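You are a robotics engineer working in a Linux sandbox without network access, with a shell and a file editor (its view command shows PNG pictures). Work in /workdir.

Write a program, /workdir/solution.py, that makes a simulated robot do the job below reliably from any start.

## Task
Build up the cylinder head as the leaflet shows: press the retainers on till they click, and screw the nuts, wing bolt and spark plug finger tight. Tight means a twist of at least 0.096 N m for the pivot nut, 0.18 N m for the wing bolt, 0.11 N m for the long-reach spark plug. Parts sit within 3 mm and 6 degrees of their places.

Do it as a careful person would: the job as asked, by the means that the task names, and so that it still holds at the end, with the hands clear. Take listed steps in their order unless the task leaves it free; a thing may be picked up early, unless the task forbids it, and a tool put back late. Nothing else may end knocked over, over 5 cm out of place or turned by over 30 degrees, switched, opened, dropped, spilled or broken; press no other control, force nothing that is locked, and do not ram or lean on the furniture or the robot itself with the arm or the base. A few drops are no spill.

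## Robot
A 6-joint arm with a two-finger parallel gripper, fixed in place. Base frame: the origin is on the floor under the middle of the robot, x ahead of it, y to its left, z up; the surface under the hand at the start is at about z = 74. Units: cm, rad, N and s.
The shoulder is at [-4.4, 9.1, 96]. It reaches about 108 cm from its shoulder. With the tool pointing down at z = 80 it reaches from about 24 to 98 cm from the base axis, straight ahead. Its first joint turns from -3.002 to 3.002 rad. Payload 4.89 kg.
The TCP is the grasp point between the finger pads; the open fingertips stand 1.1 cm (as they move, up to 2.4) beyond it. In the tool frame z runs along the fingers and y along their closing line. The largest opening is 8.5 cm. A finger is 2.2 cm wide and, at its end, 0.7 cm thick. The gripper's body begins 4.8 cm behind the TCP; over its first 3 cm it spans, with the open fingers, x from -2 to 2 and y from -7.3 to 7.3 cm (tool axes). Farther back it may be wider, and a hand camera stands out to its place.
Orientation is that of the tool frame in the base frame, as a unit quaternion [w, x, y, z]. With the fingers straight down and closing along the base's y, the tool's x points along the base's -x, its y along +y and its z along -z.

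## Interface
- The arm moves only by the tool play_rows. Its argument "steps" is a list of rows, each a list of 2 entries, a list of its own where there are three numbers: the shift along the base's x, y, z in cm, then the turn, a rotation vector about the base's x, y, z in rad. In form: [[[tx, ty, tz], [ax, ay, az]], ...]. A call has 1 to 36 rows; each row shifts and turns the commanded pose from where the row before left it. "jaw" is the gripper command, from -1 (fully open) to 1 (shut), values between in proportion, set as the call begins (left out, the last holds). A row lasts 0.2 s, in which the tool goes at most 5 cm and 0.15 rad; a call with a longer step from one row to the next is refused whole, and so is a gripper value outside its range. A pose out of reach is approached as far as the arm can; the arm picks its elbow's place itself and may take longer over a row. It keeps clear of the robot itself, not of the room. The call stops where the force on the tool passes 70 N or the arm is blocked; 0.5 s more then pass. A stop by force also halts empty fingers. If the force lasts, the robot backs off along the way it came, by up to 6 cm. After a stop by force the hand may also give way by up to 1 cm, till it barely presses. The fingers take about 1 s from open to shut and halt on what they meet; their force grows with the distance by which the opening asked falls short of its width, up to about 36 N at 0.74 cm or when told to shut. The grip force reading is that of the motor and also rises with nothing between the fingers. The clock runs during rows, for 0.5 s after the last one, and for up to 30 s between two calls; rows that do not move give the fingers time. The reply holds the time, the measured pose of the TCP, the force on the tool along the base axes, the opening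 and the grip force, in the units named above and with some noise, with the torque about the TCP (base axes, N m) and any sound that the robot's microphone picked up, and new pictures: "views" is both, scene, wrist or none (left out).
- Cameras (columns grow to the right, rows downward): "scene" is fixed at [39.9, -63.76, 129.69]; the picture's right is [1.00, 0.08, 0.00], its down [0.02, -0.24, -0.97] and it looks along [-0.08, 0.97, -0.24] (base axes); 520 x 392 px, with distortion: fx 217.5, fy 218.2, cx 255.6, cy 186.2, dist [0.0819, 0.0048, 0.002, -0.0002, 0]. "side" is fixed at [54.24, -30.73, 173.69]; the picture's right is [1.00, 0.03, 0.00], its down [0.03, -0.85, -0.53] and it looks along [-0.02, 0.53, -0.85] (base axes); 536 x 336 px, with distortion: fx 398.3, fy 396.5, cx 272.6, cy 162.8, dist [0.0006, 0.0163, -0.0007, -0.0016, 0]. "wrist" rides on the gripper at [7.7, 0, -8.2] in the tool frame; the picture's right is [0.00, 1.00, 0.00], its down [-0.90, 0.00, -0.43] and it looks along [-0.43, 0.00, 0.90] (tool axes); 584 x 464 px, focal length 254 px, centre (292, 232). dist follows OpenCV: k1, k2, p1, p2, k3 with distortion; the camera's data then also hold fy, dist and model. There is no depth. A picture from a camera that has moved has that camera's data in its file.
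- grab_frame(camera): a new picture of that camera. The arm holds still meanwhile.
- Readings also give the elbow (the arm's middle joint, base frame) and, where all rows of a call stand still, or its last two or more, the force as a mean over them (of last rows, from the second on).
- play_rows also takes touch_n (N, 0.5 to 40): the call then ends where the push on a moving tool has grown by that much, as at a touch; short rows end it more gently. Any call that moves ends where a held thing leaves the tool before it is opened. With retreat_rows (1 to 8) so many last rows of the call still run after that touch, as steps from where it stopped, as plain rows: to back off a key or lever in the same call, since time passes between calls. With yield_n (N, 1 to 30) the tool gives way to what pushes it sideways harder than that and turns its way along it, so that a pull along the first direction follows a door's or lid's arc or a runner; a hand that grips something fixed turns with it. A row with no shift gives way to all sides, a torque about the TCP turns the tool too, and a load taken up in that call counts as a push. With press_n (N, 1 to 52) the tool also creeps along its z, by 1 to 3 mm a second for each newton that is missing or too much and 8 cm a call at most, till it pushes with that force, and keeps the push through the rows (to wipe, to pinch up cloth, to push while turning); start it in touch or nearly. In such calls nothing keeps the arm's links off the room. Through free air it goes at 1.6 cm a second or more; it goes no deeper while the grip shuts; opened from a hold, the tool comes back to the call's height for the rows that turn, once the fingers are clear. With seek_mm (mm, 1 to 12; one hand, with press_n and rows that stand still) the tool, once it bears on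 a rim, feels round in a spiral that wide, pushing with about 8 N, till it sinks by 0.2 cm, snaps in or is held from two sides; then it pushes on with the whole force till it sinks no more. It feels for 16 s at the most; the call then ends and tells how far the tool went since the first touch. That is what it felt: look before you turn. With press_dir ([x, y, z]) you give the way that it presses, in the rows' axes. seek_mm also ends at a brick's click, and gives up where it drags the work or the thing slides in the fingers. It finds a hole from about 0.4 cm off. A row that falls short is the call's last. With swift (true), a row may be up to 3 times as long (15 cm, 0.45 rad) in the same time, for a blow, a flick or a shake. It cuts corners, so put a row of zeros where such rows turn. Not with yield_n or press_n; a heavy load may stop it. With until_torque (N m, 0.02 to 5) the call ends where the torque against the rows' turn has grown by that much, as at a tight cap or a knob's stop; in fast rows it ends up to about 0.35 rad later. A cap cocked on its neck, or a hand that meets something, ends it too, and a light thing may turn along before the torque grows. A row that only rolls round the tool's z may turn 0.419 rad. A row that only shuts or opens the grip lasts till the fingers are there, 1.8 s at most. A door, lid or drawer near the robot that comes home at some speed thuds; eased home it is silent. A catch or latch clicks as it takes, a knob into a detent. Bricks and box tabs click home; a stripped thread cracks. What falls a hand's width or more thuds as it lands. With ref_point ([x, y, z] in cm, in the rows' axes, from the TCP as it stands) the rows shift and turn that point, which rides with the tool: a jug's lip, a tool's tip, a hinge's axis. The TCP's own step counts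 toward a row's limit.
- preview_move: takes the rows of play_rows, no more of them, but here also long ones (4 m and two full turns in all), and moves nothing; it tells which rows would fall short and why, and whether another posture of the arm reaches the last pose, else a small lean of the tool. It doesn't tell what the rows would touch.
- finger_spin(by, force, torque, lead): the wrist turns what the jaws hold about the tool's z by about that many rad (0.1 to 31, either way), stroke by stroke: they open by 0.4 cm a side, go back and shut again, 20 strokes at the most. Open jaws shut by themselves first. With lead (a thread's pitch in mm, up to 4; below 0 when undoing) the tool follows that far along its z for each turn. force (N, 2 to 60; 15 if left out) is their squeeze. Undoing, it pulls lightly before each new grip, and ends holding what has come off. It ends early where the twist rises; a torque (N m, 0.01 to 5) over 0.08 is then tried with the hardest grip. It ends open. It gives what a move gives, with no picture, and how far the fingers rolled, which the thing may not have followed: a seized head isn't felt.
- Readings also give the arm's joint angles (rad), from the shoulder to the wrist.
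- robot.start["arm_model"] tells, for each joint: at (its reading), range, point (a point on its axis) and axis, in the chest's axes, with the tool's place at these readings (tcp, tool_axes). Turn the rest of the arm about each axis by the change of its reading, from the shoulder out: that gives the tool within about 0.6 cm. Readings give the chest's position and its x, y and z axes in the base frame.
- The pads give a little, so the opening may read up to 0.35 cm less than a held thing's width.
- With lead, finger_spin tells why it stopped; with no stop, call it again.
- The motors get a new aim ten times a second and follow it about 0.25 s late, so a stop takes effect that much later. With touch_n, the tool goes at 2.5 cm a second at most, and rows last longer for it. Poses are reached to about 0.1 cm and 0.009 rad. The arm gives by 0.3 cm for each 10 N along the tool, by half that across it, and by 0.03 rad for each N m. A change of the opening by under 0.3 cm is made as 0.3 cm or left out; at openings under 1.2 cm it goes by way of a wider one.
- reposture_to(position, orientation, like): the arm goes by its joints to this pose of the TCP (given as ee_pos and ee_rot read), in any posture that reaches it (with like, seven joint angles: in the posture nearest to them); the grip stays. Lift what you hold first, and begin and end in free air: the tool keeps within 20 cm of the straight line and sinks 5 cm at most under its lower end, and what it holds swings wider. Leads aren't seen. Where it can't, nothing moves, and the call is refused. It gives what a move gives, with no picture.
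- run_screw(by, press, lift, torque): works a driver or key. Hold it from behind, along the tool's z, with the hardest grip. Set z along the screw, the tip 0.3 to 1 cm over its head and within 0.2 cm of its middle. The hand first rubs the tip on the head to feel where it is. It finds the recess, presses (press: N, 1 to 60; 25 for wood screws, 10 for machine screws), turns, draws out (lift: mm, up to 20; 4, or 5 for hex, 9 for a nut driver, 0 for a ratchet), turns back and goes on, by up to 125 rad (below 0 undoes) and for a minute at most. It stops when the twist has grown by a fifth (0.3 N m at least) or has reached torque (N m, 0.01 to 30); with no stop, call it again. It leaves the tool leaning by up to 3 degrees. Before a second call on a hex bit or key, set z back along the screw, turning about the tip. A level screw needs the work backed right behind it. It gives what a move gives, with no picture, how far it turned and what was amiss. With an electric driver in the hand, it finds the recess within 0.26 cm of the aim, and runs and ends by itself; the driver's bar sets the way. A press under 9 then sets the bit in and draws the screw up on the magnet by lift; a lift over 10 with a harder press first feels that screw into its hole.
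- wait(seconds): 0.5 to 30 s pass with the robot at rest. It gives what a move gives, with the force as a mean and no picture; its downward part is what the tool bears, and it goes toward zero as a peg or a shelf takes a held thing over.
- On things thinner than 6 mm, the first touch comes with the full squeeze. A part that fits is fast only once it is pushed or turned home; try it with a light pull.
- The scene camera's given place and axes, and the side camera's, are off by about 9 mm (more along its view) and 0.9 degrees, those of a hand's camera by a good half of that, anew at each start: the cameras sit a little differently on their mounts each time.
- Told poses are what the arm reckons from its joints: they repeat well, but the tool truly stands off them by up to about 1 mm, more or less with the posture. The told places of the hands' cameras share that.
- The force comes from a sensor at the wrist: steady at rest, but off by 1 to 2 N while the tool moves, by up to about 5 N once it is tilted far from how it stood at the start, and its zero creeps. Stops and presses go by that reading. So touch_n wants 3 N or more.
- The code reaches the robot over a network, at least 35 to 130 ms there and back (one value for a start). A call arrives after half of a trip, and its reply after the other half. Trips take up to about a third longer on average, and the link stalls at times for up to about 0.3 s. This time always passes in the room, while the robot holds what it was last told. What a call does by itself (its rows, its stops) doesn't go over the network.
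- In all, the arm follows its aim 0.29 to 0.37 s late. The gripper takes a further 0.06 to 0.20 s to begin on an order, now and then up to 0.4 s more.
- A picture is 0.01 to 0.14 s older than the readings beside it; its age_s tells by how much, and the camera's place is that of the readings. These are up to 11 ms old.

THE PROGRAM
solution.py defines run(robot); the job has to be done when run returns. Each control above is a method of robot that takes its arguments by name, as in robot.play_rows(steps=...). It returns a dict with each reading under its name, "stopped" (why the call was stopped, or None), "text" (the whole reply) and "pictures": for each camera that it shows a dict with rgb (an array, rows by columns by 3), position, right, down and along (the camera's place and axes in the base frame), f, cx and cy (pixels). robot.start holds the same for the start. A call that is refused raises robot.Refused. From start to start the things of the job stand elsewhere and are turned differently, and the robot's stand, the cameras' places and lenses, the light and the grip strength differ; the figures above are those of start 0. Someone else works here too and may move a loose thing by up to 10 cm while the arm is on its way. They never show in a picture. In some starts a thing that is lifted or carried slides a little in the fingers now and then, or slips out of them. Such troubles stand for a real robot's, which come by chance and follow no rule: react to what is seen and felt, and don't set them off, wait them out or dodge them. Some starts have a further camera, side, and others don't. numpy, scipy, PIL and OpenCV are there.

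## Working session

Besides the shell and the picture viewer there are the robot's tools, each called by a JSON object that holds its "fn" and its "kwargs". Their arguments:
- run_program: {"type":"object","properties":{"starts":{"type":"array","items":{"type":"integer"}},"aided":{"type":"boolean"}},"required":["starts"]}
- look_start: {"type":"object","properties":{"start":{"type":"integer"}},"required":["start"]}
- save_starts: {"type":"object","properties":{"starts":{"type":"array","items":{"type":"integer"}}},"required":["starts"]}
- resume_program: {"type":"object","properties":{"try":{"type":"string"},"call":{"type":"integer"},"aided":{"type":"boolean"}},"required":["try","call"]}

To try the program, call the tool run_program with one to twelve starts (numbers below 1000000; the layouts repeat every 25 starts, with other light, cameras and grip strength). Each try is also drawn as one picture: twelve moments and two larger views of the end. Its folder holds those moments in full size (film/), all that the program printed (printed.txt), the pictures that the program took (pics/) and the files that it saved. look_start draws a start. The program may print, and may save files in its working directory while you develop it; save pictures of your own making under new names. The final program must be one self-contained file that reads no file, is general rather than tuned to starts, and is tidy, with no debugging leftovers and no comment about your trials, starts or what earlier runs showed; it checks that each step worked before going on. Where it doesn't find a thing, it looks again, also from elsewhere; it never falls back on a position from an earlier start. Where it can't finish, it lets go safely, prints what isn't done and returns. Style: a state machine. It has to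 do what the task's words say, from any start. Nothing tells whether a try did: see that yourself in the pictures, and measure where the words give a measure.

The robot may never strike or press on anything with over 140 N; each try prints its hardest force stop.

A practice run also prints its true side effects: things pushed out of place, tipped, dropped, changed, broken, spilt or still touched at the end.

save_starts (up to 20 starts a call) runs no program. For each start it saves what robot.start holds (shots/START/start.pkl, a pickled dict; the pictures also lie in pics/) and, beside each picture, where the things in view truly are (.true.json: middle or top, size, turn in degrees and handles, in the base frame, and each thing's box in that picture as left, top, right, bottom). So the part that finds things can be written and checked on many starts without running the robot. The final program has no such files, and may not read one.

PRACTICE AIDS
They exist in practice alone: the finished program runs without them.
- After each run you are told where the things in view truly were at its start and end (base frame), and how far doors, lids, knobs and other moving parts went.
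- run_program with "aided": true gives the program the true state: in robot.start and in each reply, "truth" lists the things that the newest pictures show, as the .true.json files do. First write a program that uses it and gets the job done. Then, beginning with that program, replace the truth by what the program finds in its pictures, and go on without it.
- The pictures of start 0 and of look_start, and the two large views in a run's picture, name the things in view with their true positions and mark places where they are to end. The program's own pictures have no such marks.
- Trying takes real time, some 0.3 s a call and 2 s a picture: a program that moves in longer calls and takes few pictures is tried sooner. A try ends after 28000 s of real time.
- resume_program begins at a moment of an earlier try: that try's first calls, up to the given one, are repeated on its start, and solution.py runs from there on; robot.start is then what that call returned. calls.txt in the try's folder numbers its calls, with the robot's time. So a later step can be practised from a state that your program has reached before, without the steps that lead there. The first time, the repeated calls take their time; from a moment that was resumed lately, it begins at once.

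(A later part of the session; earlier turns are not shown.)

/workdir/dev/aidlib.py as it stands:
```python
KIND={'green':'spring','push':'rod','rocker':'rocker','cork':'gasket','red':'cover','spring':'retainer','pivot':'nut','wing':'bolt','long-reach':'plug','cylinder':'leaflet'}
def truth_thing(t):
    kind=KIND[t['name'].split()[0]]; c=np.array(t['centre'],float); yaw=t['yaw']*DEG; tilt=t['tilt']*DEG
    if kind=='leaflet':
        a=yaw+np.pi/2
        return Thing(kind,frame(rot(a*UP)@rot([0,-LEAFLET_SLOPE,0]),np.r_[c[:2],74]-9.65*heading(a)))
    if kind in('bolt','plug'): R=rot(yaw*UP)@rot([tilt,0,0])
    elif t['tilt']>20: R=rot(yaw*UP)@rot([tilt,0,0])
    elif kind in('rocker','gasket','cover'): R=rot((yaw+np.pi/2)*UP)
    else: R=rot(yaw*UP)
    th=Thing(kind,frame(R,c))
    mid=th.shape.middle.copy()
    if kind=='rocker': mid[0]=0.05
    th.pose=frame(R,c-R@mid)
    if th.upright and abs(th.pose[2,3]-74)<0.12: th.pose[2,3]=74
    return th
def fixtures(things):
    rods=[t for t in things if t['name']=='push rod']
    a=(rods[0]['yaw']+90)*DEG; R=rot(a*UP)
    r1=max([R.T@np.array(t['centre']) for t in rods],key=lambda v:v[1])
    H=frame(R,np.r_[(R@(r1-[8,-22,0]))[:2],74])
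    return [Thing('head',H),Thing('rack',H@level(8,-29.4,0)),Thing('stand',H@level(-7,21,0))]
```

```bash
cd /workdir; cat src/60_job*
```

```text
# ---------------------------------------------------------------------------------------------
# The job
# ---------------------------------------------------------------------------------------------

TABLE_GUESS = 74.0
ANY_WAY = 15 * DEG
STROKE_END = 2.7
# Where a part is tried, along the fingers' closing line and across it, till it finds its way in.
PROBES = [(0, 0), (0, 0.16), (0, -0.16), (0.14, 0), (-0.14, 0), (0, 0.33), (0, -0.33),
          (0.16, 0.2), (-0.16, -0.2), (0.16, -0.2), (-0.16, 0.2), (0, 0.5), (0, -0.5)]
MOST_SETBACKS = 16


class Step:
    """A part and its place on the head. Its foot clears everything at 'clear', has to find its way
    in at 'entry', comes to rest at 'rests' (or up to 'slack' higher) and is home at 'ends'."""

    def __init__(self, kind, at, clear, entry, rests, slack, ends, period=ANY_WAY):
        self.kind, self.at, self.period = kind, at, period
        self.clear, self.entry, self.rests, self.slack, self.ends = clear, entry, rests, slack, ends


STEPS = (
    [Step("spring", (VALVE_X, y), STUD_TOP, 13.5, 10.03, 2.0, 10.03) for y in SIDES]
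    + [Step("retainer", (VALVE_X, y), STUD_TOP, 13.5, 12.2, 0.7, 12.13) for y in SIDES]
    + [Step("rod", (SOCKET_X, y), STUD_TOP, 10.6, 3.45, 3.0, 3.45) for y in SIDES]
    + [Step("rocker", (0, y), STUD_TOP, STUD_TOP, 13.6, 1.2, 13.6, FULL) for y in SIDES]
    + [Step("nut", (0, y), STUD_TOP, STUD_TOP, 15.65, 0.5, 15.0) for y in SIDES]
    + [Step("gasket", (0, 0), 16.3, 11.0, 10.9, 0.5, 10.03, np.pi),
       Step("cover", (0, 0), 16.3, 10.9, 10.3, 0.28, 10.3, np.pi),
       Step("bolt", (0, 0), 18.4, 18.4, 11.4, 0.4, 10.75),
       Step("plug", PLUG_HOLE, 8.5, 8.5, 7.15, 0.6, 6.55)])
LARGE = ("head", "rack", "cover", "gasket")


class Wrench:
    """How the fingers turn a threaded part: their tips' height over the table, the part's width
    there, their opening between strokes, the turn of a stroke, the most strokes, the twist to end
    at, the turn after which they fit the part again, their tilt, and how far they follow the part
    down per stroke."""

    def __init__(self, tips, width, opening, stroke, strokes, twist, period=ANY_WAY, tilt=0.0, sink=0.0):
        self.tips, self.width, self.opening = tips, width, opening
        self.stroke, self.strokes, self.twist = stroke, strokes, twist
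        self.period, self.tilt, self.sink = period, tilt, sink


# The plug is run down by its insulator and tightened by its hexagon, which is close to the cover.
WRENCHES = {
    "nut": [Wrench(15.3, 1.7, 2.8, 300 * DEG, 13, 0.22, 60 * DEG)],
    "bolt": [Wrench(19.62, 0.4, 4.6, 180 * DEG, 19, 0.34, np.pi, sink=0.06)],
    "plug": [Wrench(12.75, 1.1, 2.1, 305 * DEG, 7, 0.07),
             Wrench(9.5, 2.1, 3.2, 56 * DEG, 6, 0.25, tilt=12 * DEG)],
}
FASTENED = ("retainer", *WRENCHES)

# Where the camera looks down from, in the head's frame, and how the hand is turned there.
SURVEY_HEIGHT = 30.0
INSPECTION_HEIGHT = 26.0
OVERVIEW_HEIGHT = 44.0
ALL_ROUND = (-135, -45, 45, 135)
SURVEY_SPOTS = ([(x, y, 0) for x, row in ((-25, (15, -15, -40)), (-5, (-40, -15, 15)), (12, (15, -15, -40)))
                 for y in row]
                + [(10, -50, 90), (10, -28, 90), (10, -8, 90), (10, 18, -90),
                   (-15, 18, -90), (-15, -8, -90), (-15, -28, -90), (-15, -48, 90)])
HEAD_SPOTS = [(-14, -2, 0), (0, 14, -90), (13, 3, -135), (13, -7, 135), (0, -19, 90)]
OUTER_SPOTS = [(-45, 25, 0), (-45, -15, 0), (-45, -55, 0), (-10, -68, 45), (-10, 42, -45)]
WORK_AREA = ((-3, -15, 0), 52)


class State(enum.Enum):
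    ORIENT = enum.auto()
    SURVEY = enum.auto()
    CHOOSE = enum.auto()
    SEARCH = enum.auto()
    EXAMINE = enum.auto()
    LOOK = enum.auto()
    ALIGN = enum.auto()
    FETCH = enum.auto()
    PUT = enum.auto()
    FASTEN = enum.auto()
    CHECK = enum.auto()
    RECOVER = enum.auto()
    SET_DOWN = enum.auto()
    FINISH = enum.auto()
    DONE = enum.auto()


class Job:
    """The state machine. Each state is the method of its name, and gives the next state."""

    def __init__(self, robot):
        self.arm = Arm(robot)
        self.bench = Bench(TABLE_GUESS)
        self.planner = Planner(self.arm, self.bench)
        self.eyes = Eyes(self.arm, self.bench)
        self.steps = list(STEPS)
        self.views, self.bench_record, self.head_record = [], [], []
        self.part = self.grasp = self.place = self.held = self.lost = None
        self.setback, self.jolted = None, False
        self.setbacks = self.fumbles = self.times_fast = 0
        self.resume = State.ORIENT

    def run(self):
        state = State.ORIENT
        while state is not State.DONE:
            try:
                state = getattr(self, state.name.lower())()
            except Setback as setback:
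                self.setback, self.setbacks = setback, self.setbacks + 1
                state = State.RECOVER if self.setbacks < MOST_SETBACKS + 3 else State.FINISH

    # ----- Moving and looking -----

    def travel(self, goal, opening=MAX_OPENING):
        self.arm.play(self.planner.route(goal, opening), rest=1, jaw=self.arm.jaw(opening))

    def carry(self, goal):
        load = apply(self.held, self.part.points())
        self.arm.play(self.planner.route(goal, self.arm.width, [self.part], load), rest=1)

    def look_from(self, pose, opening=MAX_OPENING):
        self.travel(pose, opening)
        return self.eyes.snap()

    def look_from_all(self, poses):
        """Views from those of the poses that there is a way to."""
        views = []
        for pose in poses:
            with contextlib.suppress(NoWay):
                views.append(self.look_from(pose))
        if not views:
            raise Setback("there is no room to look from")
        return views

    def over(self, part):
        """The point from where the camera sees a part well."""
        return np.r_[part.middle[:2], part.top + 15 + 0.8 * part.shape.radius]

    def tour(self, origin, spots):
        """Views from over those of the spots that the camera can get to."""
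        yaw = azimuth(origin[:3, 0])
        return self.look_from_all(
            self.planner.viewpoint(apply(origin, (x, y, SURVEY_HEIGHT)), yaw + turn * DEG) for x, y, turn in spots)

    def look_round(self, point, rolls):
        """Views with the hand straight over a point and the camera on several sides of it."""
        straight = self.arm.kinematics.solve([frame(hand(0), point)])[2][0]
        rolls = sorted(rolls, reverse=self.arm.roll > 0)
        return self.look_from_all(frame(hand(straight - roll * DEG), point) for roll in rolls)

    def circle(self, point, aside):
        """Views with the camera on several sides of a point, looking in."""
        yaws = azimuth(point) + np.array(sorted(ALL_ROUND, reverse=self.arm.roll < 0)) * DEG
        return self.look_from_all(self.planner.viewpoint(point - aside * heading(yaw), yaw) for yaw in yaws)

    def record(self, views):
        """The views, each with the things as they stand in it."""
        stock = [Thing(thing.kind, thing.pose) for thing in self.bench.things]
        return [(view, stock) for view in views]

    def missing(self):
        """The kinds of the things that the job needs and whose places are not known."""
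        needed = collections.Counter([step.kind for step in STEPS] + ["head", "rack"])
        return list((needed - collections.Counter(thing.kind for thing in self.bench.things)).elements())

    def take_stock(self, kinds, views, centre, half, fallen=True):
        """Adds to the bench those things of the kinds that the views show."""
        bench, eyes = self.bench, self.eyes
        eyes.find([kind for kind in kinds if kind in LARGE], views, centre, half, 0.35, fallen)
        if bench.all("gasket") and not bench.all("stand"):
            bench.things.append(Thing("stand", shifted(bench.all("gasket")[0].pose, -STAND_HEIGHT * UP)))
        for kind in SHAFTS:
            for place in self.rack_holes(kind):
                if kind in kinds and kind in self.missing():
                    eyes.find_at(Thing(kind, place.pose), views)
        small = [kind for kind in self.missing() if kind in kinds and kind not in LARGE]
        eyes.find(small, views, centre, half, 0.18, fallen)

    def sight_head(self, centre, half):
        """Clears the bench, and tells whether the views so far show the head."""
        self.bench.things = []
        self.bench.table = calibrate(self.eyes.camera, self.views) or TABLE_GUESS
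        return bool(self.eyes.find(["head"], self.views, centre, half, 0.4))

    def feel_table(self):
        """Touches the table lightly, as pictures leave its height open by a centimetre or so.
        Two spots have to agree, for something may have been put down on one of them."""
        rises = []
        for spot in self.planner.free_spots(2.0, self.arm.pose[:3, 3]):
            touching = frame(hand(azimuth(spot)), spot + fingertip(1.0) * UP)
            self.travel(shifted(touching, 7 * UP), 1.0)
            if self.arm.feel(shifted(touching, (min(rises, default=2.2) + 0.8) * UP), 0.4):
                self.arm.slide(APPROACH * UP)
                continue
            if self.arm.feel(shifted(touching, -3 * UP)):
                rises.append(self.arm.pose[2, 3] - touching[2, 3])
            self.arm.slide(APPROACH * UP)
            lowest = sorted(rises)[:2]
            if len(lowest) == 2 and lowest[1] - lowest[0] < 0.2:
                self.eyes.raise_bench(np.mean(lowest))
                return
        raise Setback("the table is not where the pictures show it")

    # ----- Places -----

    def seat(self):
        """The place of the present step's part."""
        step = self.steps[0]
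        pose = self.bench.head.pose @ level(*step.at, step.rests)
        if step.kind == "bolt":
            pose[:2, 3] = apply(self.bench.all("cover")[0].pose, (0, 0, 8))[:2]
        return Place("seat", pose, step.period, step.clear - step.rests, step.entry - step.rests, step.slack)

    def rack_holes(self, kind):
        """The rack's free holes for a part of that kind."""
        foot = 1.1 if kind == "plug" else 0.0
        poses = [rack.pose @ level(*at, foot) for rack in self.bench.all("rack") for at in RACK_HOLES.get(kind, ())]
        return [Place("rack", pose, ANY_WAY, 3 - foot, 3 - foot, 0.8) for pose in poses
                if all(gap(pose, other.pose) > 0.6 or not other.upright for other in self.bench.all(kind))]

    def plan(self):
        """Chooses a grasp, and where to bring the part with it: to its seat if that can be done,
        else into the rack or to a spot on the table from where it can."""
        planner, part = self.planner, self.part
        goals = [self.seat()] + ([] if part.upright else self.rack_holes(part.kind))
        found = planner.choose(part, planner.easy_grasps(part), goals)
        for least in (LEAST_ROOM, BRUSHING):
            grasps = [] if found else planner.grasps(part, False, least)
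            found = (found or planner.choose_rest(part, grasps, goals)
                     or planner.choose(part, planner.grasps(part, True, least), goals)
                     or planner.choose_rest(part, grasps, goals, righting=False))
        if found is None:
            raise Setback(f"the {NAMES[part.kind]} cannot be taken where it is")
        self.grasp, self.place = found

    # ----- States -----

    def orient(self):
        """Looks over the bench from high up till it has found the head and the leaflet behind it."""
        arm, bench, eyes = self.arm, self.bench, self.eyes
        first, height = azimuth(arm.pose[:3, 3]), max(arm.pose[2, 3], TABLE_GUESS + 38)
        further = sorted(np.arange(-60, 61, 30) * DEG, key=lambda bearing: abs(bearing - first))
        self.views = [eyes.snap()]
        for bearing in [first] + further[1:]:
            side = -DEG if bearing > 0 else DEG
            self.views += [self.look_from(frame(hand(bearing + side * yaw),
                                                radius * heading(bearing + side * aside) + height * UP))
                           for radius, aside, yaw in ((55, 0, 0), (70, 10, 60))]
            if not self.sight_head(65 * heading(bearing), 50):
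                continue
            self.views += self.circle(np.r_[bench.head.middle[:2], height + 8], 12)
            centre = bench.head.middle
            if self.sight_head(centre, 25) and eyes.find(["leaflet"], self.views, centre, 60, 0.7):
                head, leaflet = bench.things
                if min(np.dot([leaflet.pose[:3, 0], unit(leaflet.middle - centre)], head.pose[:3, 0])) > 0.3:
                    return State.SURVEY
        raise Setback("the cylinder head was not found")

    def survey(self):
        """Looks at the whole work area, learns how the camera sits, and finds all things."""
        bench, eyes = self.bench, self.eyes
        head, leaflet = bench.things
        views = self.tour(head.pose, SURVEY_SPOTS)
        close = self.look_round(apply(head.pose, (0, 0, STUD_TOP + 6)), ALL_ROUND)
        table = calibrate(eyes.camera, self.views + views + close) or bench.table
        leaflet.pose, bench.table = shifted(leaflet.pose, (table - bench.table) * UP), table
        eyes.settle(leaflet, eyes.best_views(leaflet, self.views + views), 1.0)
        self.views, bench.things = [], [leaflet]
        self.take_stock(self.missing(), views + close, apply(head.pose, WORK_AREA[0]), WORK_AREA[1], False)
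        if not bench.all("head"):
            raise Setback("the cylinder head was not found")
        eyes.settle(bench.head, close, 0.1)
        bench.outline_area()
        self.feel_table()
        self.bench_record = self.record(views)
        self.head_record = self.record(self.look_round(apply(head.pose, INSPECTION_HEIGHT * UP), ALL_ROUND))
        self.resume, self.setbacks = State.CHOOSE, 0
        return State.SEARCH if self.missing() else State.CHOOSE

    def choose(self):
        """Takes the nearest part for the leaflet's next step."""
        self.resume = State.CHOOSE
        if not self.steps or self.setbacks >= MOST_SETBACKS:
            return State.FINISH
        parts = self.bench.loose(self.steps[0].kind)
        if not parts or self.lost is not None:
            return State.SEARCH
        if self.part not in parts:
            self.part = min(parts, key=lambda part: gap(part.pose, self.bench.head.pose))
        return State.LOOK

    def search(self):
        """Looks over the work area for what is missing. A lost part may lie on anything, so for it
        earlier pictures are taken again to see what has changed; the cover shows by its colour."""
        bench, eyes, kind = self.bench, self.eyes, self.steps[0].kind
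        centre, half = apply(bench.head.pose, WORK_AREA[0]), WORK_AREA[1]
        spot, record, self.resume = self.lost, self.bench_record + self.head_record, State.CHOOSE
        if spot is None:
            spots = SURVEY_SPOTS + HEAD_SPOTS + OUTER_SPOTS * (self.setbacks > 1)
            views = self.tour(bench.head.pose @ level(*(3 * heading(2.4 * self.setbacks))), spots)
< truncated lines 304-361 >
...lf.head_record]
        if not self.setbacks and any(eyes.misses(cover, latest) for cover in self.bench.loose("cover")):
            self.setbacks += 1
            return State.SEARCH
        return State.FETCH

    def align(self):
        """A falling part may have knocked a rocker round. Before the cover hides it, the fingers
        close on its cup end to turn it back."""
        arm, bench = self.arm, self.bench
        self.jolted, self.resume = False, State.LOOK
        views = self.look_round(apply(bench.head.pose, INSPECTION_HEIGHT * UP), ALL_ROUND)
        for rocker in bench.all("rocker"):
            goal = rocker.pose
            seen = self.eyes.inspect(rocker, views, [goal @ level(0, 0, 0, turn * DEG) for turn in (0, -7, 7)])
            turn, rocker.pose = rotvec(rocker.pose[:3, :3] @ goal[:3, :3].T)[2], goal
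            if seen > 0.35 and abs(turn) > 3 * DEG:
                poses = [frame(hand(azimuth(side * goal[:3, 0])), apply(goal, (SOCKET_X, 0, 0.6 + fingertip(1.5))))
                         for side in (1, -1)]
                pose = poses[abs(arm.kinematics.solve(poses)[2]).argmin()]
                self.travel(shifted(pose, APPROACH * UP), 3.2)
                if not (arm.feel(shifted(pose, UP), 0.4) or arm.feel(pose, 0.15)):
                    arm.set_jaws(0)
                self.jolted = self.setbacks < MOST_SETBACKS / 2
                raise Setback("a rocker arm stands askew")
        return State.LOOK

    def fetch(self):
        """Looks at the part from close by till the hand stands right for it, grips it and lifts it.
        The fingertips stay on the ground for the gasket, which is so thin that they would ride over it."""
        arm, part, self.resume = self.arm, self.part, State.EXAMINE
        self.bench.unseen = []
        if self.jolted and part.kind == "cover" and part.upright and not part.askew:
            return State.ALIGN
        for looks in itertools.count():
            self.plan()
            ready = shifted(self.grasp.pose, APPROACH * UP)
            if looks == 3 or looks and len(line(arm.pose, ready, 0.7)) <= 2:
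                break
            self.views.append(self.look_from(ready, self.grasp.opening))
            if not self.eyes.confirm(part, self.views):
                raise Setback(f"the {NAMES[part.kind]} is not as it seemed")
        grasp = self.grasp
        self.travel(ready, grasp.opening)
        if arm.feel(shifted(grasp.pose, UP), 0.4) or arm.feel(grasp.pose, 0.15):
            if arm.pose[2, 3] > grasp.pose[2, 3] + max(0.25, grasp.depth - 0.45):
                raise Setback(f"the fingers met something beside the {NAMES[part.kind]}")
            if part.kind != "gasket":
                arm.slide(0.12 * UP)
        arm.set_jaws(0)
        if not max(0.2, grasp.hold.width - 0.4) < arm.width < grasp.hold.width + 0.3:
            raise Setback(f"the fingers did not close on the {NAMES[part.kind]}")
        self.held, self.fumbles = grasp.centred(inverse(arm.pose) @ part.pose), 0
        self.lift()
        return State.PUT if self.planner.placements(part, grasp, self.held, self.place, 0.0) else State.SET_DOWN

    def lift(self):
        """Takes up the gripped part; if it catches on something, goes back and tries another way."""
        arm, start, tried = self.arm, self.arm.pose, []
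        for shift in self.planner.lifts(self.part, self.held):
            if len(tried) < 4 and all(unit(shift) @ unit(other) < 0.85 for other in tried):
                if not arm.go(shifted(start, shift), 0.5, touch_n=15):
                    return
                arm.go(start, 0.5, touch_n=15)
                tried.append(shift)
        self.held = None
        raise Setback(f"the {NAMES[self.part.kind]} is caught")

    def put(self):
        """Carries the part over its place, lowers it in, and lets go unless it is to be turned."""
        arm, part, place = self.arm, self.part, self.place
        pose = self.planner.placements(part, self.grasp, self.held, place, -np.inf)[0]
        self.carry(shifted(pose, (place.clear + HOVER) * UP) @ inverse(self.held))
        arm.sounds = []
        self.insert(pose)
        part.pose = shifted(pose, -LET_GO * UP) if place.name == "table" else pose
        if place.name == "seat" and part.kind in ("nut", "plug") and self.grasp.hold.fits == "upright":
            self.start_thread()
        self.held, self.setback, self.times_fast, part.askew = None, None, 0, False
        arm.set_jaws(self.grasp.release)
        arm.slide(-RETREAT * arm.pose[:3, 2], 0.7)
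        self.setbacks += place.name == "table"
        if self.setbacks >= MOST_SETBACKS:
            return State.FINISH
        if place.name == "seat":
            return State.FASTEN if part.kind in FASTENED else State.CHECK
        return State.LOOK if place.name == "rack" else State.EXAMINE

    def insert(self, pose):
        """Lowers the held part to the pose; where it meets a rim, tries again a little aside."""
        arm, height = self.arm, self.place.entry
        self.held = self.eyes.in_hand(self.part, self.held, self.grasp.hold, isinstance(self.setback, Missed))
        axes = rot(azimuth(arm.pose[:3, 1]) * UP)
        for along, across in PROBES:
            tool = shifted(pose, axes @ (along, across, 0)) @ inverse(self.held)
            if not any(arm.feel(shifted(tool, (height + rise) * UP), rise / 2 + 0.05) for rise in (0.7, 0.3)):
                arm.feel(shifted(tool, -0.6 * UP), force=TOUCH if self.place.name == "table" else FIRM_TOUCH)
            if arm.width < 0.15:
                raise Slip("the part slipped out of the fingers")
            height = (arm.pose @ self.held)[2, 3] - pose[2, 3]
            if height < self.place.slack:
                return
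            arm.slide(0.9 * UP, 0.3)
        raise Missed(f"the {NAMES[self.part.kind]} did not go into its place")

    def start_thread(self):
        """Turns the held part back and then on, under a light push, till a pull no longer lifts it."""
        arm = self.arm
        for _ in range(3):
            yaw = azimuth(arm.pose[:3, 0])
            for end in (-STROKE_END, STROKE_END):
                arm.turn(end - arm.roll, arm.pose[:3, 3], 0.3, press_n=TOUCH)
            self.part.pose = self.part.pose @ level(0, 0, 0, azimuth(arm.pose[:3, 0]) - yaw)
            if arm.feel(shifted(arm.pose, 0.9 * UP)):
                return
            arm.feel(shifted(arm.pose, -1.4 * UP))
        raise Missed(f"the {NAMES[self.part.kind]} does not take its thread")

    def fasten(self):
        """Presses a retainer home, or screws a threaded part down."""
        times, self.times_fast, self.resume = self.times_fast, 0, State.CHECK
        if self.part.kind == "retainer":
            fast = self.press()
        else:
            fast = [self.screw(wrench) for wrench in WRENCHES[self.part.kind]][-1]
        self.times_fast = times + 1 if fast else 0
        return State.CHECK

    def press(self):
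        """Pushes the retainer down its stem with the fingertips. Tells whether it clicked."""
        arm = self.arm
        top = self.part.pose[:3, 3] + 1.07 * UP
        touching = frame(hand(tilt_and_yaw(arm.pose)[1]), top + fingertip(1.1) * UP)
        arm.set_jaws(1.1)
        arm.go(shifted(touching, 1.2 * UP))
        unloaded = arm.force[2]
        arm.feel(shifted(touching, -0.5 * UP))
        while (not arm.heard("snap") and abs(arm.force[2] - unloaded) < 52
               and arm.pose[2, 3] > touching[2, 3] - 0.8):
            arm.slide(-0.25 * UP, 0.13, rest=2)
        arm.slide(6 * UP, 0.7)
        return arm.heard("snap")

    def wrench_pose(self, wrench):
        """The tool pose at which a stroke begins."""
        pose = self.part.pose
        tips = np.r_[pose[:2, 3], self.bench.table + wrench.tips]
        if wrench.tilt:
            rotation = hand(azimuth(self.bench.head.pose[:3, 1]) + wrench.stroke / 2, -wrench.tilt)
            return frame(rotation, tips + 0.55 * UP - 1.9 * rotation[:, 2])
        origin = tips + fingertip(2.0) * UP
        yaws = azimuth(pose[:3, 0]) + np.arange(0, FULL, wrench.period)
        poses = [frame(hand(yaw), origin) for yaw in yaws]
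        rolls = self.arm.kinematics.solve(poses)[2]
        return poses[np.argmin(abs(rolls - (STROKE_END - wrench.stroke)) + 9 * (abs(rolls) > STROKE_END))]

    def screw(self, wrench):
        """Turns the part in strokes. Tells whether it took the wrench's twist."""
        arm, name = self.arm, NAMES[self.part.kind]
        last = self.wrench_pose(wrench)
        rise = max(0, self.part.pose[2, 3] - self.bench.table - self.steps[0].ends) if wrench.sink else 0
        start = shifted(last, rise * UP)
        self.travel(shifted(start, 6 * UP), wrench.opening)
        if arm.feel(shifted(start, UP), 0.3) or arm.feel(start, 0.2):
            raise Setback(f"the fingers did not get round the {name}")
        unloaded = arm.twist(4)
        tight = False
        for _ in range(wrench.strokes):
            arm.set_jaws(0)
            if arm.width < 0.6 * wrench.width:
                raise Setback(f"the {name} is not on its thread")
            tight = self.wind(wrench, wrench.stroke if wrench.tilt else STROKE_END - arm.roll, unloaded)
            arm.set_jaws(wrench.opening)
            if tight:
                break
            rise = max(0, rise - wrench.sink)
            start = shifted(last, rise * UP)
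            arm.turn(-wrench.stroke, self.pivot(wrench), 0.14 if wrench.tilt else 0.4)
            arm.go(start if wrench.tilt else frame(hand(tilt_and_yaw(arm.pose)[1]), start[:3, 3]))
        arm.slide(6 * UP, 0.8)
        return tight

    def pivot(self, wrench):
        return self.part.pose[:3, 3] if wrench.tilt else self.arm.pose[:3, 3]

    def wind(self, wrench, angle, unloaded):
        """One stroke: quickly till the part resists, then bit by bit. Tells whether it is tight."""
        arm, end, careful, twist = self.arm, self.arm.roll + angle, 0, 0.0
        while end - arm.roll > 0.08:
            if not careful:
                step = 0.05 if wrench.tilt else 0.3
                careful = 6 * arm.turn(end - arm.roll, self.pivot(wrench), step, until_torque=0.06)
                continue
            arm.turn(0.035 if twist > wrench.twist / 2 else 0.06, self.pivot(wrench), 0.1)
            before, twist = twist, arm.torque - unloaded
            if min(before, twist) > wrench.twist:
                return True
            careful -= twist < 0.05
        return False

    def check(self):
        """Looks whether the part sits where it should. A loose one that does not is taken off again;
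        one that holds fast is not pulled at, but fastened and looked at twice more."""
        part, step, name = self.part, self.steps[0], NAMES[self.part.kind]
        goal = shifted(part.pose, (self.bench.table + step.ends - part.pose[2, 3]) * UP)
        point = np.r_[part.middle[:2], self.bench.table + INSPECTION_HEIGHT]
        views = self.look_round(point, (-90, 0) if part.kind == "plug" else ALL_ROUND)
        turns = (0, *TWINS.get(part.kind, ())) if part.kind in (*WRENCHES, "rocker") else (0,)
        starts = [goal @ level(0, 0, rise, turn * DEG) for turn in turns for rise in (0, 0.6)]
        if self.eyes.inspect(part, views, starts) < {"rod": 0.15, "plug": 0.25}.get(part.kind, 0.35):
            return self.lose(part.middle)
        offset = part.middle - apply(goal, part.shape.middle)
        turn = rotvec(part.pose[:3, :3] @ goal[:3, :3].T) * [1, 1, part.kind not in WRENCHES]
        in_line = np.hypot(*offset[:2]) < 0.3 and np.linalg.norm(turn) < min(3 + self.setbacks, 5) * DEG
        home = in_line and offset[2] < (0.9 if part.kind == "rod" else 0.4 if part.kind in FASTENED else 0.3)
        if part.kind in FASTENED and (in_line or self.times_fast):
            if self.times_fast < (1 if home else 3):
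                part.pose, self.resume = shifted(part.pose, -offset * [1, 1, 0]), State.FASTEN
                raise Setback(f"the {name} is not fast")
            if not home:
                print(f"The {name} holds fast, but the pictures leave it open whether it is home.")
        elif not home:
            self.resume = State.CHOOSE
            raise Setback(f"the {name} does not sit right")
        if part.kind != "cover":
            part.pose = goal
        part.fitted, self.setbacks, self.bench.mirages = True, 0, []
        self.head_record = self.record(views)
        self.steps.pop(0)
        return State.CHOOSE

    def recover(self):
        """Gets the hand clear after a setback, and takes the step up again."""
        arm = self.arm
        if self.held is None:
            if self.resume is State.EXAMINE and self.grasp:
                self.part.failed_grasps.append(self.grasp.pose)
            arm.set_jaws(max(arm.opening, arm.width + 0.8))
            arm.go(self.planner.way_out(APPROACH), 0.7)
            return self.resume if self.setbacks < MOST_SETBACKS else State.FINISH
        pose = arm.pose @ self.held
        if isinstance(self.setback, Slip):
            self.held = None
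            if self.place.name == "seat" and gap(pose, self.place.pose) < 1.2:
                self.part.pose, self.times_fast, self.resume = self.place.pose, 0, State.CHECK
            else:
                self.resume = self.lose(apply(pose, self.part.shape.middle))
            return State.RECOVER
        rise = self.place.pose[2, 3] + self.place.clear + HOVER - pose[2, 3]
        arm.go(self.planner.way_out(max(2.0, rise)), 0.5)
        self.fumbles += 1
        return State.PUT if self.fumbles == 1 and self.setbacks < MOST_SETBACKS else State.SET_DOWN

    def set_down(self):
        """Chooses a place for a held part that is to be taken afresh, if need be the one it came from."""
        part, planner = self.part, self.planner
        part.pose = self.arm.pose @ self.held
        former = Place("table", shifted(self.grasp.pose @ self.held, LET_GO * UP), FULL, 2.0, 0.6, 1.0)
        places = itertools.chain(self.rack_holes(part.kind), planner.rests(part), planner.rests(part, False))
        self.place = next((place for place in places if planner.fits(part, self.grasp, self.held, place)), former)
        return State.PUT

    def finish(self):
        """Lowers and lets go of a part that is still held, takes the hand clear, and tells what is not done."""
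        arm = self.arm
        if self.steps:
            print(f"Not done, as {self.setback}:", ", ".join(NAMES[step.kind] for step in self.steps))
        if self.held is not None:
            with contextlib.suppress(Setback):
                arm.feel(shifted(arm.pose, (self.bench.table - arm.pose[2, 3]) * UP), 0.3)
            with contextlib.suppress(Setback):
                arm.set_jaws(self.grasp.release)
        with contextlib.suppress(Setback):
            arm.go(self.planner.way_out(max(0, self.bench.table + 34 - arm.pose[2, 3])), 2.0)
        return State.DONE


def run(robot):
    Job(robot).run()
```

```bash
cd /workdir; sed -n 298,365p src/60_job*; cat src/58_eyes*
```

```text
        bench, eyes, kind = self.bench, self.eyes, self.steps[0].kind
        centre, half = apply(bench.head.pose, WORK_AREA[0]), WORK_AREA[1]
        spot, record, self.resume = self.lost, self.bench_record + self.head_record, State.CHOOSE
        if spot is None:
            spots = SURVEY_SPOTS + HEAD_SPOTS + OUTER_SPOTS * (self.setbacks > 1)
            views = self.tour(bench.head.pose @ level(*(3 * heading(2.4 * self.setbacks))), spots)
            half += 18 * (self.setbacks > 1)
        else:
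            views = self.look_from_all(before.tool for before, _ in record
                                       if self.planner.clearance([before.tool], MAX_OPENING)[0] > 1)
        eyes.review(views)
        known, self.lost = bench.all(kind), None
        if spot is not None:
            self.take_stock([other for other in self.missing() if other != kind], views, centre, half)
        if spot is not None and kind != "cover":
            changes = [Change(*min(record, key=lambda entry: abs(entry[0].tool - view.tool).sum()), view, bench)
                       for view in views]
            eyes.find_askew(kind, changes, spot)
        self.take_stock(self.missing(), views, centre, half)
        if kind == "cover" and not bench.loose(kind):
            point = bench.head.middle if spot is None else spot
            views = self.circle(np.r_[point[:2], bench.table + OVERVIEW_HEIGHT], 16)
            eyes.find_askew(kind, [Silhouette(view, kind) for view in views], point)
        found = [thing for thing in bench.all(kind) if thing not in known]
        if found:
            self.part = found[0]
            return State.EXAMINE
        if spot is None and not bench.loose(kind):
            raise Setback(f"the {NAMES[kind]} was not found")
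        return State.CHOOSE if spot is None else State.SEARCH

    def examine(self):
        """Looks at a part from all round to see how it lies."""
        part, point = self.part, self.part.middle
        self.resume = State.CHOOSE
        if part.upright and part.kind in SHAFTS and not part.askew:
            return State.LOOK
        views = self.circle(self.over(part), 7)
        if self.eyes.identify(part, views) < 0.28:
            self.bench.mirages.append(point)
            return self.lose(point)
        self.views = views
        return State.FETCH

    def lose(self, point):
        """Gives up the part's place. Till it is found the hand keeps well above the head, where it may lie."""
        bench, part = self.bench, self.part
        bench.things.remove(part)
        if np.hypot(*(point - bench.head.middle)[:2]) < 12 + part.shape.radius:
            cover = Shape([prism(oblong(6, 6.5), 0, STUD_TOP + 1.3 * part.shape.radius)])
            bench.unseen, self.jolted = [Thing("unseen", bench.head.pose, cover)], True
        self.setback, self.setbacks = Setback(f"the {NAMES[part.kind]} is lost"), self.setbacks + 1
        self.part, self.held, self.lost = None, None, point
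        return State.SEARCH if self.setbacks < MOST_SETBACKS else State.FINISH

    def look(self):
        """Looks from above whether the part is still where it was, and so is the cover, which stands
        tall enough to be in the hand's way."""
        part, eyes = self.part, self.eyes
        yaw, aside = azimuth(part.middle), 12 if part.upright and part.kind in SHAFTS else 0
        self.views = [self.look_from(self.planner.viewpoint(self.over(part) - aside * heading(yaw), yaw))]
        if not eyes.confirm(part, self.views):
            return self.lose(part.middle)
        latest = self.views + [view for view, _ in self.head_record]
        if not self.setbacks and any(eyes.misses(cover, latest) for cover in self.bench.loose("cover")):
            self.setbacks += 1
            return State.SEARCH
        return State.FETCH


# Turns about its own axis, in degrees, after which a thing looks much the same.
TWINS = {"head": (90, 180, 270), "rack": (180,), "cover": (90,), "gasket": (90,), "rocker": (180,),
         "nut": (20, 40), "bolt": (30, 60, 90, 120, 150), "plug": (30,)}
# The least merit of a true find.
MERITS = {"head": 0.45, "rack": 0.45, "leaflet": 0.4, "cover": 0.35, "gasket": 0.25, "spring": 0.15,
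          "retainer": 0.25, "nut": 0.12, "rocker": 0.22, "rod": 0.25, "bolt": 0.22, "plug": 0.2}


def resting(thing, spread):
    """The doubt about a thing that stands or lies on something."""
    axis = thing.pose[:3, 2]
    if thing.askew:
        return Doubt(thing.pose, thing.middle, [spread] * 3, [min(0.25, 1.5 * spread / thing.shape.radius)] * 3)
    if thing.kind == "leaflet":
        return Doubt(thing.pose, thing.pose[:3, 3], (2 * spread, 2 * spread, 0.2), (0, 0.03, 0.1 * spread),
                     rot(azimuth(axis) * UP))
    if thing.kind in SHAFTS and not thing.on_its_side:
        return Doubt(thing.pose, thing.pose[:3, 3], (0.05, 0.05, 0.1), (0.025, 0.025, 0.15 * (thing.kind != "rod")))
    yaw = min(0.15, 1.2 * spread / thing.shape.radius)
    if thing.on_its_side:
        return Doubt(thing.pose, thing.middle, (spread, spread, 0.2), (0.15, 0.06, yaw), rot(azimuth(axis) * UP))
    return Doubt(thing.pose, thing.middle, (spread, spread, 0.04),
                 (0, 0, 0 if thing.kind in ("spring", "retainer") else yaw))


def lying_flat(thing, table):
    """The doubt about a thing on its side, if nothing but the table is under it."""
    axes = rot(azimuth(thing.pose[:3, 2]) * UP)
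    pose = frame(axes, table * UP) @ lying(thing.kind, thing.roll)
    pose = shifted(pose, (thing.middle - apply(pose, thing.shape.middle)) * [1, 1, 0])
    return Doubt(pose, apply(pose, thing.shape.middle), (0.1, 0.1, 0.02), (0.05, 0.001, 0.02), axes)


class Eyes:
    """Takes pictures with the wrist camera and finds things in them."""

    def __init__(self, arm, bench):
        self.arm, self.bench = arm, bench
        self.camera = Camera()

    def snap(self):
        picture = self.arm.picture()
        return View(self.camera, picture, self.arm.pose, self.arm.width)

    def best_views(self, thing, views, count=5):
        """The nearest views that show most of the thing."""
        def distance(view):
            return np.linalg.norm(view.pose[:3, 3] - thing.middle)

        views = sorted((view for view in views if view.inside(view.project(thing.middle), 0)), key=distance)
        seen = outlines(thing, views[:2 * count], self.bench.things)
        seen.sort(key=lambda outline: distance(outline.view) / outline.share)
        return [outline.view for outline in seen[:count]]

    def settle(self, thing, views, spread, twins=False):
        """Fits a thing at rest, if asked also turned to its look-alike poses. Gives its likeness."""
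        starts = [thing.pose]
        if twins:
            starts += [thing.pose @ level(0, 0, 0, turn * DEG) for turn in TWINS.get(thing.kind, ())]
            if thing.kind in ("bolt", "plug") and not thing.upright:
                starts += [turned(pose, np.pi * UP, thing.middle) for pose in starts]
        results = []
        for thing.pose in starts:
            results.append((fit(thing, views, self.bench.things, resting(thing, spread)), thing.pose))
        best, pose = max(results, key=lambda result: result[0])
        thing.pose = pose
        if twins and thing.on_its_side and thing.kind in SHAFTS and not thing.askew:
            flat = fit(thing, views, self.bench.things, lying_flat(thing, self.bench.table))
            if flat < 0.8 * best:
                thing.pose = pose
        return best

    def home_in(self, thing, views, twins=False):
        """Fits a thing whose pose is only roughly known; a large one that lies askew takes several rounds."""
        for spread in (1.2, 0.8, 0.5) if thing.askew and thing.shape.radius > 6 else ():
            self.settle(thing, views, spread)
        return self.settle(thing, views, 0.28, twins)

    def merit(self, thing, views):
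        """How sure it is that the thing stands there, by its edges and its colour. Steel may glare
        and mirrors what it lies on, so colour counts for less if that is not the table."""
        seen = outlines(thing, views, self.bench.things)
        if len(seen) < 2 or max(outline.share for outline in seen) < 0.3:
            return 0.0
        merit = likeness(seen, thing.pose[None])[0]
        if thing.kind != "head":
            spread = np.array([0.16, 0.16, 1.2 if TINTS[thing.kind] is STEEL else 0.6]) * (2.5 if thing.askew else 1)
            merit *= np.exp(-0.5 * (((tint(thing, seen) - TINTS[thing.kind]) / spread) ** 2).sum())
        return merit

    def find(self, kinds, views, centre, half, cell, fallen=False):
        """Searches a square of the table for one thing for each entry of kinds, and adds those that
        it finds to the bench. Gives them."""
        if not kinds:
            return []
        chart = Chart(views, self.bench.table, centre, half, cell, self.bench.things)
        candidates = []
        for kind in sorted(set(kinds)):
            for rest, period in RESTS[kind][:None if fallen else 1]:
                for pose in chart.search(kind, rest, period, 3 + 3 * kinds.count(kind)):
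                    thing = Thing(kind, pose)
                    close = self.best_views(thing, views)
                    self.settle(thing, close, 1.2 * cell)
                    candidates.append((self.merit(thing, close) / MERITS[kind], thing, close))
        wanted, found = list(kinds), []
        for merit, thing, close in sorted(candidates, key=lambda entry: -entry[0] * entry[1].shape.radius ** 0.5):
            if merit > 1 and thing.kind in wanted and (thing.kind == "leaflet" or self.bench.admits(thing)):
                self.settle(thing, close, cell, twins=True)
                wanted.remove(thing.kind)
                found.append(thing)
                self.bench.things.append(thing)
        return found

    def find_askew(self, kind, traces, centre):
        """Adds to the bench a thing that has fallen near the point and may lie anyhow, on anything."""
        cell, counts = 0.35, (150, 150, 80)
        corner = np.r_[centre[:2] - cell * counts[0] / 2, self.bench.table + 0.15]
        space = marked_space(traces, self.bench, corner, cell, counts)
        candidates = []
        for pose in poses_filling(kind, space, corner, cell, 24) if space.any() else ():
            thing = Thing(kind, pose, askew=True)
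            close = self.best_views(thing, [trace.view for trace in traces])
            self.home_in(thing, close)
            candidates.append((self.merit(thing, close) * self.bench.admits(thing), thing))
        merit, thing = max(candidates, key=lambda entry: entry[0], default=(0, None))
        if merit > 0.22:
            self.bench.things.append(thing)

    def identify(self, part, views):
        """Tries every way in which a part may lie about where it seems to be, and takes the one that
        explains most of the edges. Gives its likeness."""
        bench, kind, radius = self.bench, part.kind, part.shape.radius
        starts = [(part.pose, part.askew), (part.pose, True)]
        for ground in {bench.table, part.bottom if part.bottom > bench.table + 0.3 else bench.table}:
            chart = Chart(views, ground, part.middle, 2 * radius + 3, 0.08 + 0.02 * radius)
            starts += [(pose, askew) for rest, period in RESTS[kind]
                       for pose in chart.search(kind, rest, period, 2, 1.5 + 0.15 * radius)
                       for askew in {ground > bench.table, kind in SHAFTS or ground > bench.table}]
        results = [(0, 0, *starts[0])]
        for part.pose, part.askew in starts:
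            score = self.home_in(part, views, twins=True) - 0.05 * part.askew
            seen = outlines(part, views, bench.things)
            if len(seen) > 1 and bench.admits(part):
                evidence = (score - 0.22) * sum(outline.weights.sum() for outline in seen)
                results.append((evidence, score, part.pose, part.askew))
        _, score, part.pose, part.askew = max(results, key=lambda result: result[0])
        if kind in REVERSIBLE and part.pose[2, 2] < 0:
            part.pose = turned(part.pose, np.pi * part.pose[:3, 0], apply(part.pose, part.shape.middle * UP))
        if part.pose[2, 2] > np.cos(5 * DEG):
            part.askew = False
            if kind not in SHAFTS:
                part.pose = turned(part.pose, swing(part.pose[:3, 2], UP), part.middle)
        elif bench.room_round(part) < 0.15:
            part.askew = True
        return score

    def review(self, views):
        """Takes off the bench the loose things that the views no longer show."""
        for thing in [thing for thing in self.bench.things if thing.kind in (*NAMES, "rack") and not thing.fitted]:
            close = self.best_views(thing, views)
            if len(close) > 1 and self.settle(thing, close, 0.2) < 0.2:
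                self.bench.things.remove(thing)

    def find_at(self, thing, views):
        """Adds the thing to the bench if the views show it about where its pose is."""
        close = self.best_views(thing, views)
        self.settle(thing, close, 0.2, twins=True)
        if self.merit(thing, close) > MERITS[thing.kind]:
            self.bench.things.append(thing)

    def confirm(self, thing, views):
        """Fits a thing to close views. Tells whether the newest of them shows it there."""
        self.settle(thing, views, 0.25, twins=True)
        return likeness(outlines(thing, views[-1:], self.bench.things), thing.pose[None])[0] > 0.2

    def misses(self, thing, views):
        """Whether one of the views that should show much of the thing does not show it."""
        return any(outline.share > 0.4 and likeness([outline], thing.pose[None])[0] < 0.25
                   for outline in outlines(thing, views, self.bench.things))

    def in_hand(self, part, held, hold, shaken):
        """The pose of the held part in the tool frame, as a picture shows it now. It is taken to
        have slid or swivelled in the fingers only if it fits clearly better so. The pads set a
        part straight between them, but not the bolt by the tips of its wings."""
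        view = self.snap()
        start, axes = view.tool @ held, view.tool[:3, :3]
        point = apply(start, hold.point)
        cocked = 0.03 if part.kind == "bolt" and hold.closing is not None else 0.007
        doubts = [(0.0, Doubt(start, point, (0.07, 0.04, 0.07), (cocked, 0.008, cocked), axes))]
        for way in {tuple(np.round(way, 1)) for way in (axes[:, 2], -UP)}:
            way = unit(np.array(way))
            doubts += [(0.06, Doubt(shifted(start, slide * way), point + slide * way, (0.08, 0.04, 0.2),
                                    (cocked, 0.02, cocked), rot(swing(axes[:, 2], way)) @ axes))
                       for slide in (-0.5, 0.4, 0.9)]
        if shaken or part.kind != "rod":
            doubts.append((0.1, Doubt(start, point, (0.3, 0.04, 0.3), (cocked, 0.08, cocked), axes)))
        seen, results = Thing(part.kind, start), []
        for handicap, doubt in doubts:
            results.append((fit(seen, [view], [], doubt, 800) - handicap, seen.pose))
        return inverse(view.tool) @ max(results, key=lambda result: result[0])[1]

    def inspect(self, part, views, starts):
        """Fits a part that has been put on, from each of some poses; it is taken to stand higher than the
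        first only if it fits clearly better so. Gives its likeness, or 0 if what is there has another colour."""
        yaw = 0.15 if part.kind in ("nut", "bolt", "plug") else 0.05 * (part.kind in TWINS)
        results = []
        for part.pose in starts:
            doubt = Doubt(part.pose, part.middle, (0.15, 0.15, 0.2), (0.02, 0.02, yaw))
            results.append((fit(part, views, self.bench.things, doubt), part.pose))
        best, part.pose = max(results, key=lambda result: result[0] - 0.1 * abs(result[1][2, 3] - starts[0][2, 3]))
        hue = tint(part, outlines(part, views, self.bench.things)) - TINTS[part.kind]
        return best * (np.hypot(*hue[:2]) < 0.3)

    def raise_bench(self, rise):
        """Corrects the height of all that was seen, and the camera's place along the tool."""
        self.camera.offset[:3] -= rise * self.camera.mount[2, :3]
        self.bench.table += rise
        for thing in self.bench.things:
            thing.pose = shifted(thing.pose, rise * UP)
```

```bash
cd /workdir; ls runs | tail -20; cat dev/st.sh; dev/st.sh 053_start1137; cat dev/rlib.py
```

```text
050_start1069
050_start1077
050_start1080
051_start1100
051_start1102
051_start1105
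051_start1107
051_start1113
051_start1117
051_start1119
051_start1121
052_start1121
053_start1125
053_start1129
053_start1131
053_start1133
053_start1135
053_start1136
053_start1137
053_start1139
#!/bin/bash
# st.sh run... : short story without repeats
for r in "$@"; do echo "--- $r"; awk '/^(DROP|NOTE)/{on=1} on&&/^(DROP|NOTE|STOCK|PLAN|INS |GIVEUP|INSP|CONF .* False|ASKEW|IDENT|Traceback|.*Error)/{print} /^INSP/{on=0}' /workdir/runs/*$r/log.txt | grep -v "heard: thud\|NOTE search" | sed 's/ cpu [0-9.]*//; s/ open [0-9.]*//; s/ MISSING//; s/ rot(.*//; s/ calls//; s/\(\.[0-9]\)[0-9]/\1/g; s/the //g; s/cover gasket\|gasket//g; s/err (-\?0.[01],-\?0.[01],-\?0.[01])//; s/NOTE //; s/  */ /g' | awk '{k=$0; gsub(/[-0-9.#]/,"",k); if(c[k]++<2) print}' | cut -c1-${W:-90} | tr '\n' '|' | sed 's/|DROP/\nDROP/g'; echo; done
--- 053_start1137
fetch(retainer): spring retainer is not as it seemed|IDENT #135 0.0 err (2.0,-8.3,0.1) tilt 0/0|ASKEW 0.7 tilt 1/0|IDENT #186 0.7 tilt 0/0|PLAN retainer -> seat hold 0 tilt 0 cost 0.0|PLAN retainer -> seat hold 0 tilt 0 cost 0.0|INS retainer seat 4 d(0.0,0.0,0.1)|INSP retainer like 0.6 off(-0.0,-0.0,0.0)
DROP 18/19 from (-0.0,0.0,18.0) lands [('(0.5,-0.3,10.9)', 7)]|put(): dropped|INSP like 0.6 off(-0.1,-0.2,-0.0)|
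import sys,pickle,glob,time,os; sys.path.insert(0,'dev')
for f in sorted(glob.glob('src/[1-9]*.py'))+['dev/aidlib.py']: exec(compile(open(f).read(),f,'exec'))
exec(open('dev/vlib.py').read().split("def overlay")[1].join(["def overlay",""]).split("def others")[0])
np.set_printoptions(precision=2,suppress=True,linewidth=200)
def rundir(r): return glob.glob('runs/%s'%r)[0] if '_' in r else r
_c={}
def recs(r):
    if r not in _c: _c.clear(); _c[r]=pickle.load(open('runs/%s/views.pkl'%r,'rb'))
    return _c[r]
def view(r,n,offset=None):
    R=recs(r); d=[x for x in R if x['n']==n][0]; cam=Camera()
    for x in R:
        if x['n']<=n:
            p=x['pic']; cam.mounts.append(inverse(x['pose'])@frame(Rotation.from_matrix(np.array([p['right'],p['down'],p['along']]).T).as_matrix(),p['position']))
    p=dict(d['pic']); p['rgb']=cv2.imdecode(p['rgb'],1)
    v=View(cam,p,d['pose'],d['width']); cam.offset=d['offset'].copy() if offset is None else offset
    v.n=n; v.truth=d['truth']; v.held=d['held']; v.state=d['state']; v.table=d['table']; v.things=[]; v.part=None; v.width=d['width']
    for k,pose,fitted,me in d['things']:
        t=Thing(k,pose); t.fitted=fitted; v.things.append(t)
        if me: v.part=t
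    if v.held is not None and v.part: v.part.pose=v.tool@v.held
    return v
def show(items,cols=3,R=None,S=1,all=False):
    ims=[]
    for r,n in items:
        v=view(r,n); T=v.things if all or v.part is None else [v.part]
        im=overlay(v,T,v.things,None if R is None else v.part.middle,R or 0,S,1.15)
        cv2.putText(im,'%s #%d'%(r[-6:],n),(4,14),0,.5,(255,255,0),1); ims.append(im)
    grid(ims,cols)
def changes_at(r,n):
    """Changes of the compare state that began at call n."""
    R=recs(r); after=[]
    for d in R:
        if d['n']>n:
            if d['state']!='compare': break
            after.append(d)
    out=[]; b=Bench(after[0]['table']); V=[view(r,d['n']) for d in after]; b.things=V[0].things
    for d,v in zip(after,V):
        c=[x for x in R if x['n']<n and x['state'] in('check','survey') and np.linalg.norm(x['pose']-d['pose'])<.35]
        ok=[x for x in c if x['state']=='survey' or R[R.index(x) if 0 else [y['n'] for y in R].index(x['n'])]]
        ref=None
        for x in c[::-1]:
            nxt=[y for y in R if y['n']>x['n'] and y['state'] not in('check','survey','orient')][0]
            if x['state']=='survey' or nxt['state']=='look': ref=x; break
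        st=view(r,nxt['n']); bv=view(r,ref['n'],v.camera.offset)
        if ref['state']=='survey': bv.camera=v.camera
        ch=Change(bv,st.things,v,b); ch.before=bv; out.append(ch)
    return out,b
def true_part(r,n,kind,b):
    T={}
    for d in recs(r):
        if n-12<d['n']<n+30 and d['state'] in('search','compare'):
            for t in d['truth']:
                if KIND.get(t['name'].split()[0])==kind and all(np.linalg.norm(t['centre']-x.middle)>.7 for x in b.all(kind)): T=t
    return T
class Rb: pass
def job_at(r,n):
    """A job in the state of the record n."""
    v=view(r,n); rb=Rb(); rb.start=pickle.load(open('shots/%d/start.pkl'%(int(r.split('start')[1])%25),'rb'))
    J=Job(rb); J.bench.things=view(r,[d['n'] for d in recs(r) if d['state'] not in('orient','survey')][0]).things; J.bench.table=v.table; J.bench.outline_area(); J.bench.things=v.things; J.arm.pose=v.tool; J.arm.width=v.width; J.part=v.part; J.eyes.camera=v.camera
    J.arm.roll=J.arm.kinematics.solve([v.tool])[2][0]
    while J.part is not None and J.steps[0].kind!=J.part.kind: J.steps.pop(0)
    return J
def why(J,poses):
    K=J.arm.kinematics; poses=np.asarray(poses); fine,first,last,links=K.solve(poses); along=poses[:,:3,2]
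    out=np.stack([np.cos(first),np.sin(first),0*first],1); side=np.cross(UP,out); w=links[:,0]-K.base
    for p,f,l,s,ww,o in zip(poses,fine,last,(side*along).sum(1),w,out): print(p[:3,3],'tilt %.0f'%np.degrees(np.arccos(-p[2,2])),f,'last %.2f side %.2f fwd %.0f reach %.1f/%.1f'%(l,s,ww@o,np.hypot(ww@o,ww[2]),K.upper+K.fore))
def nearest(J,pose,opening):
    balls=hand_balls(opening); links=J.arm.kinematics.solve([pose])[3][0]
    P=np.vstack([apply(pose,balls[:,:3]),links]); R=np.r_[balls[:,3],np.full(len(links),ARM_RADIUS)]
    o=[(float((t.distance(P)-R).min()),t.kind,int((t.distance(P)-R).argmin())-len(P)) for t in J.bench.things]
    return ['%.2f %s ball%d'%x for x in sorted(o)[:2]],'table %.2f'%(P[:,2]-R-J.bench.table).min()
def search_at(r,n):
    """Job, changes of the search that began after call n."""
    R=recs(r); after=[]
    for d in R:
        if d['n']>n:
            if d['state']!='search' or len(after)>=21 or (after and any(np.linalg.norm(d['pose']-x['pose'])<.3 for x in after)): break
            after.append(d)
    J=job_at(r,after[0]['n']); out=[]; log=open('runs/%s/log.txt'%r).read()
    for d in after:
        c=[x for x in R if x['n']<n-9 and x['state'] in('check','survey') and np.linalg.norm(x['pose']-d['pose'])<.35]
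        if not c: continue
        ref=c[-1]; v=view(r,d['n']); bv=view(r,ref['n'],v.camera.offset); bv.camera=v.camera
        nxt=[y for y in R if y['n']>ref['n'] and y['state'] not in('check','survey','orient')][0]
        ch=Change(bv,view(r,nxt['n']).things,v,J.bench); ch.before=bv; ch.raw=v; out.append(ch)
    return J,out
```

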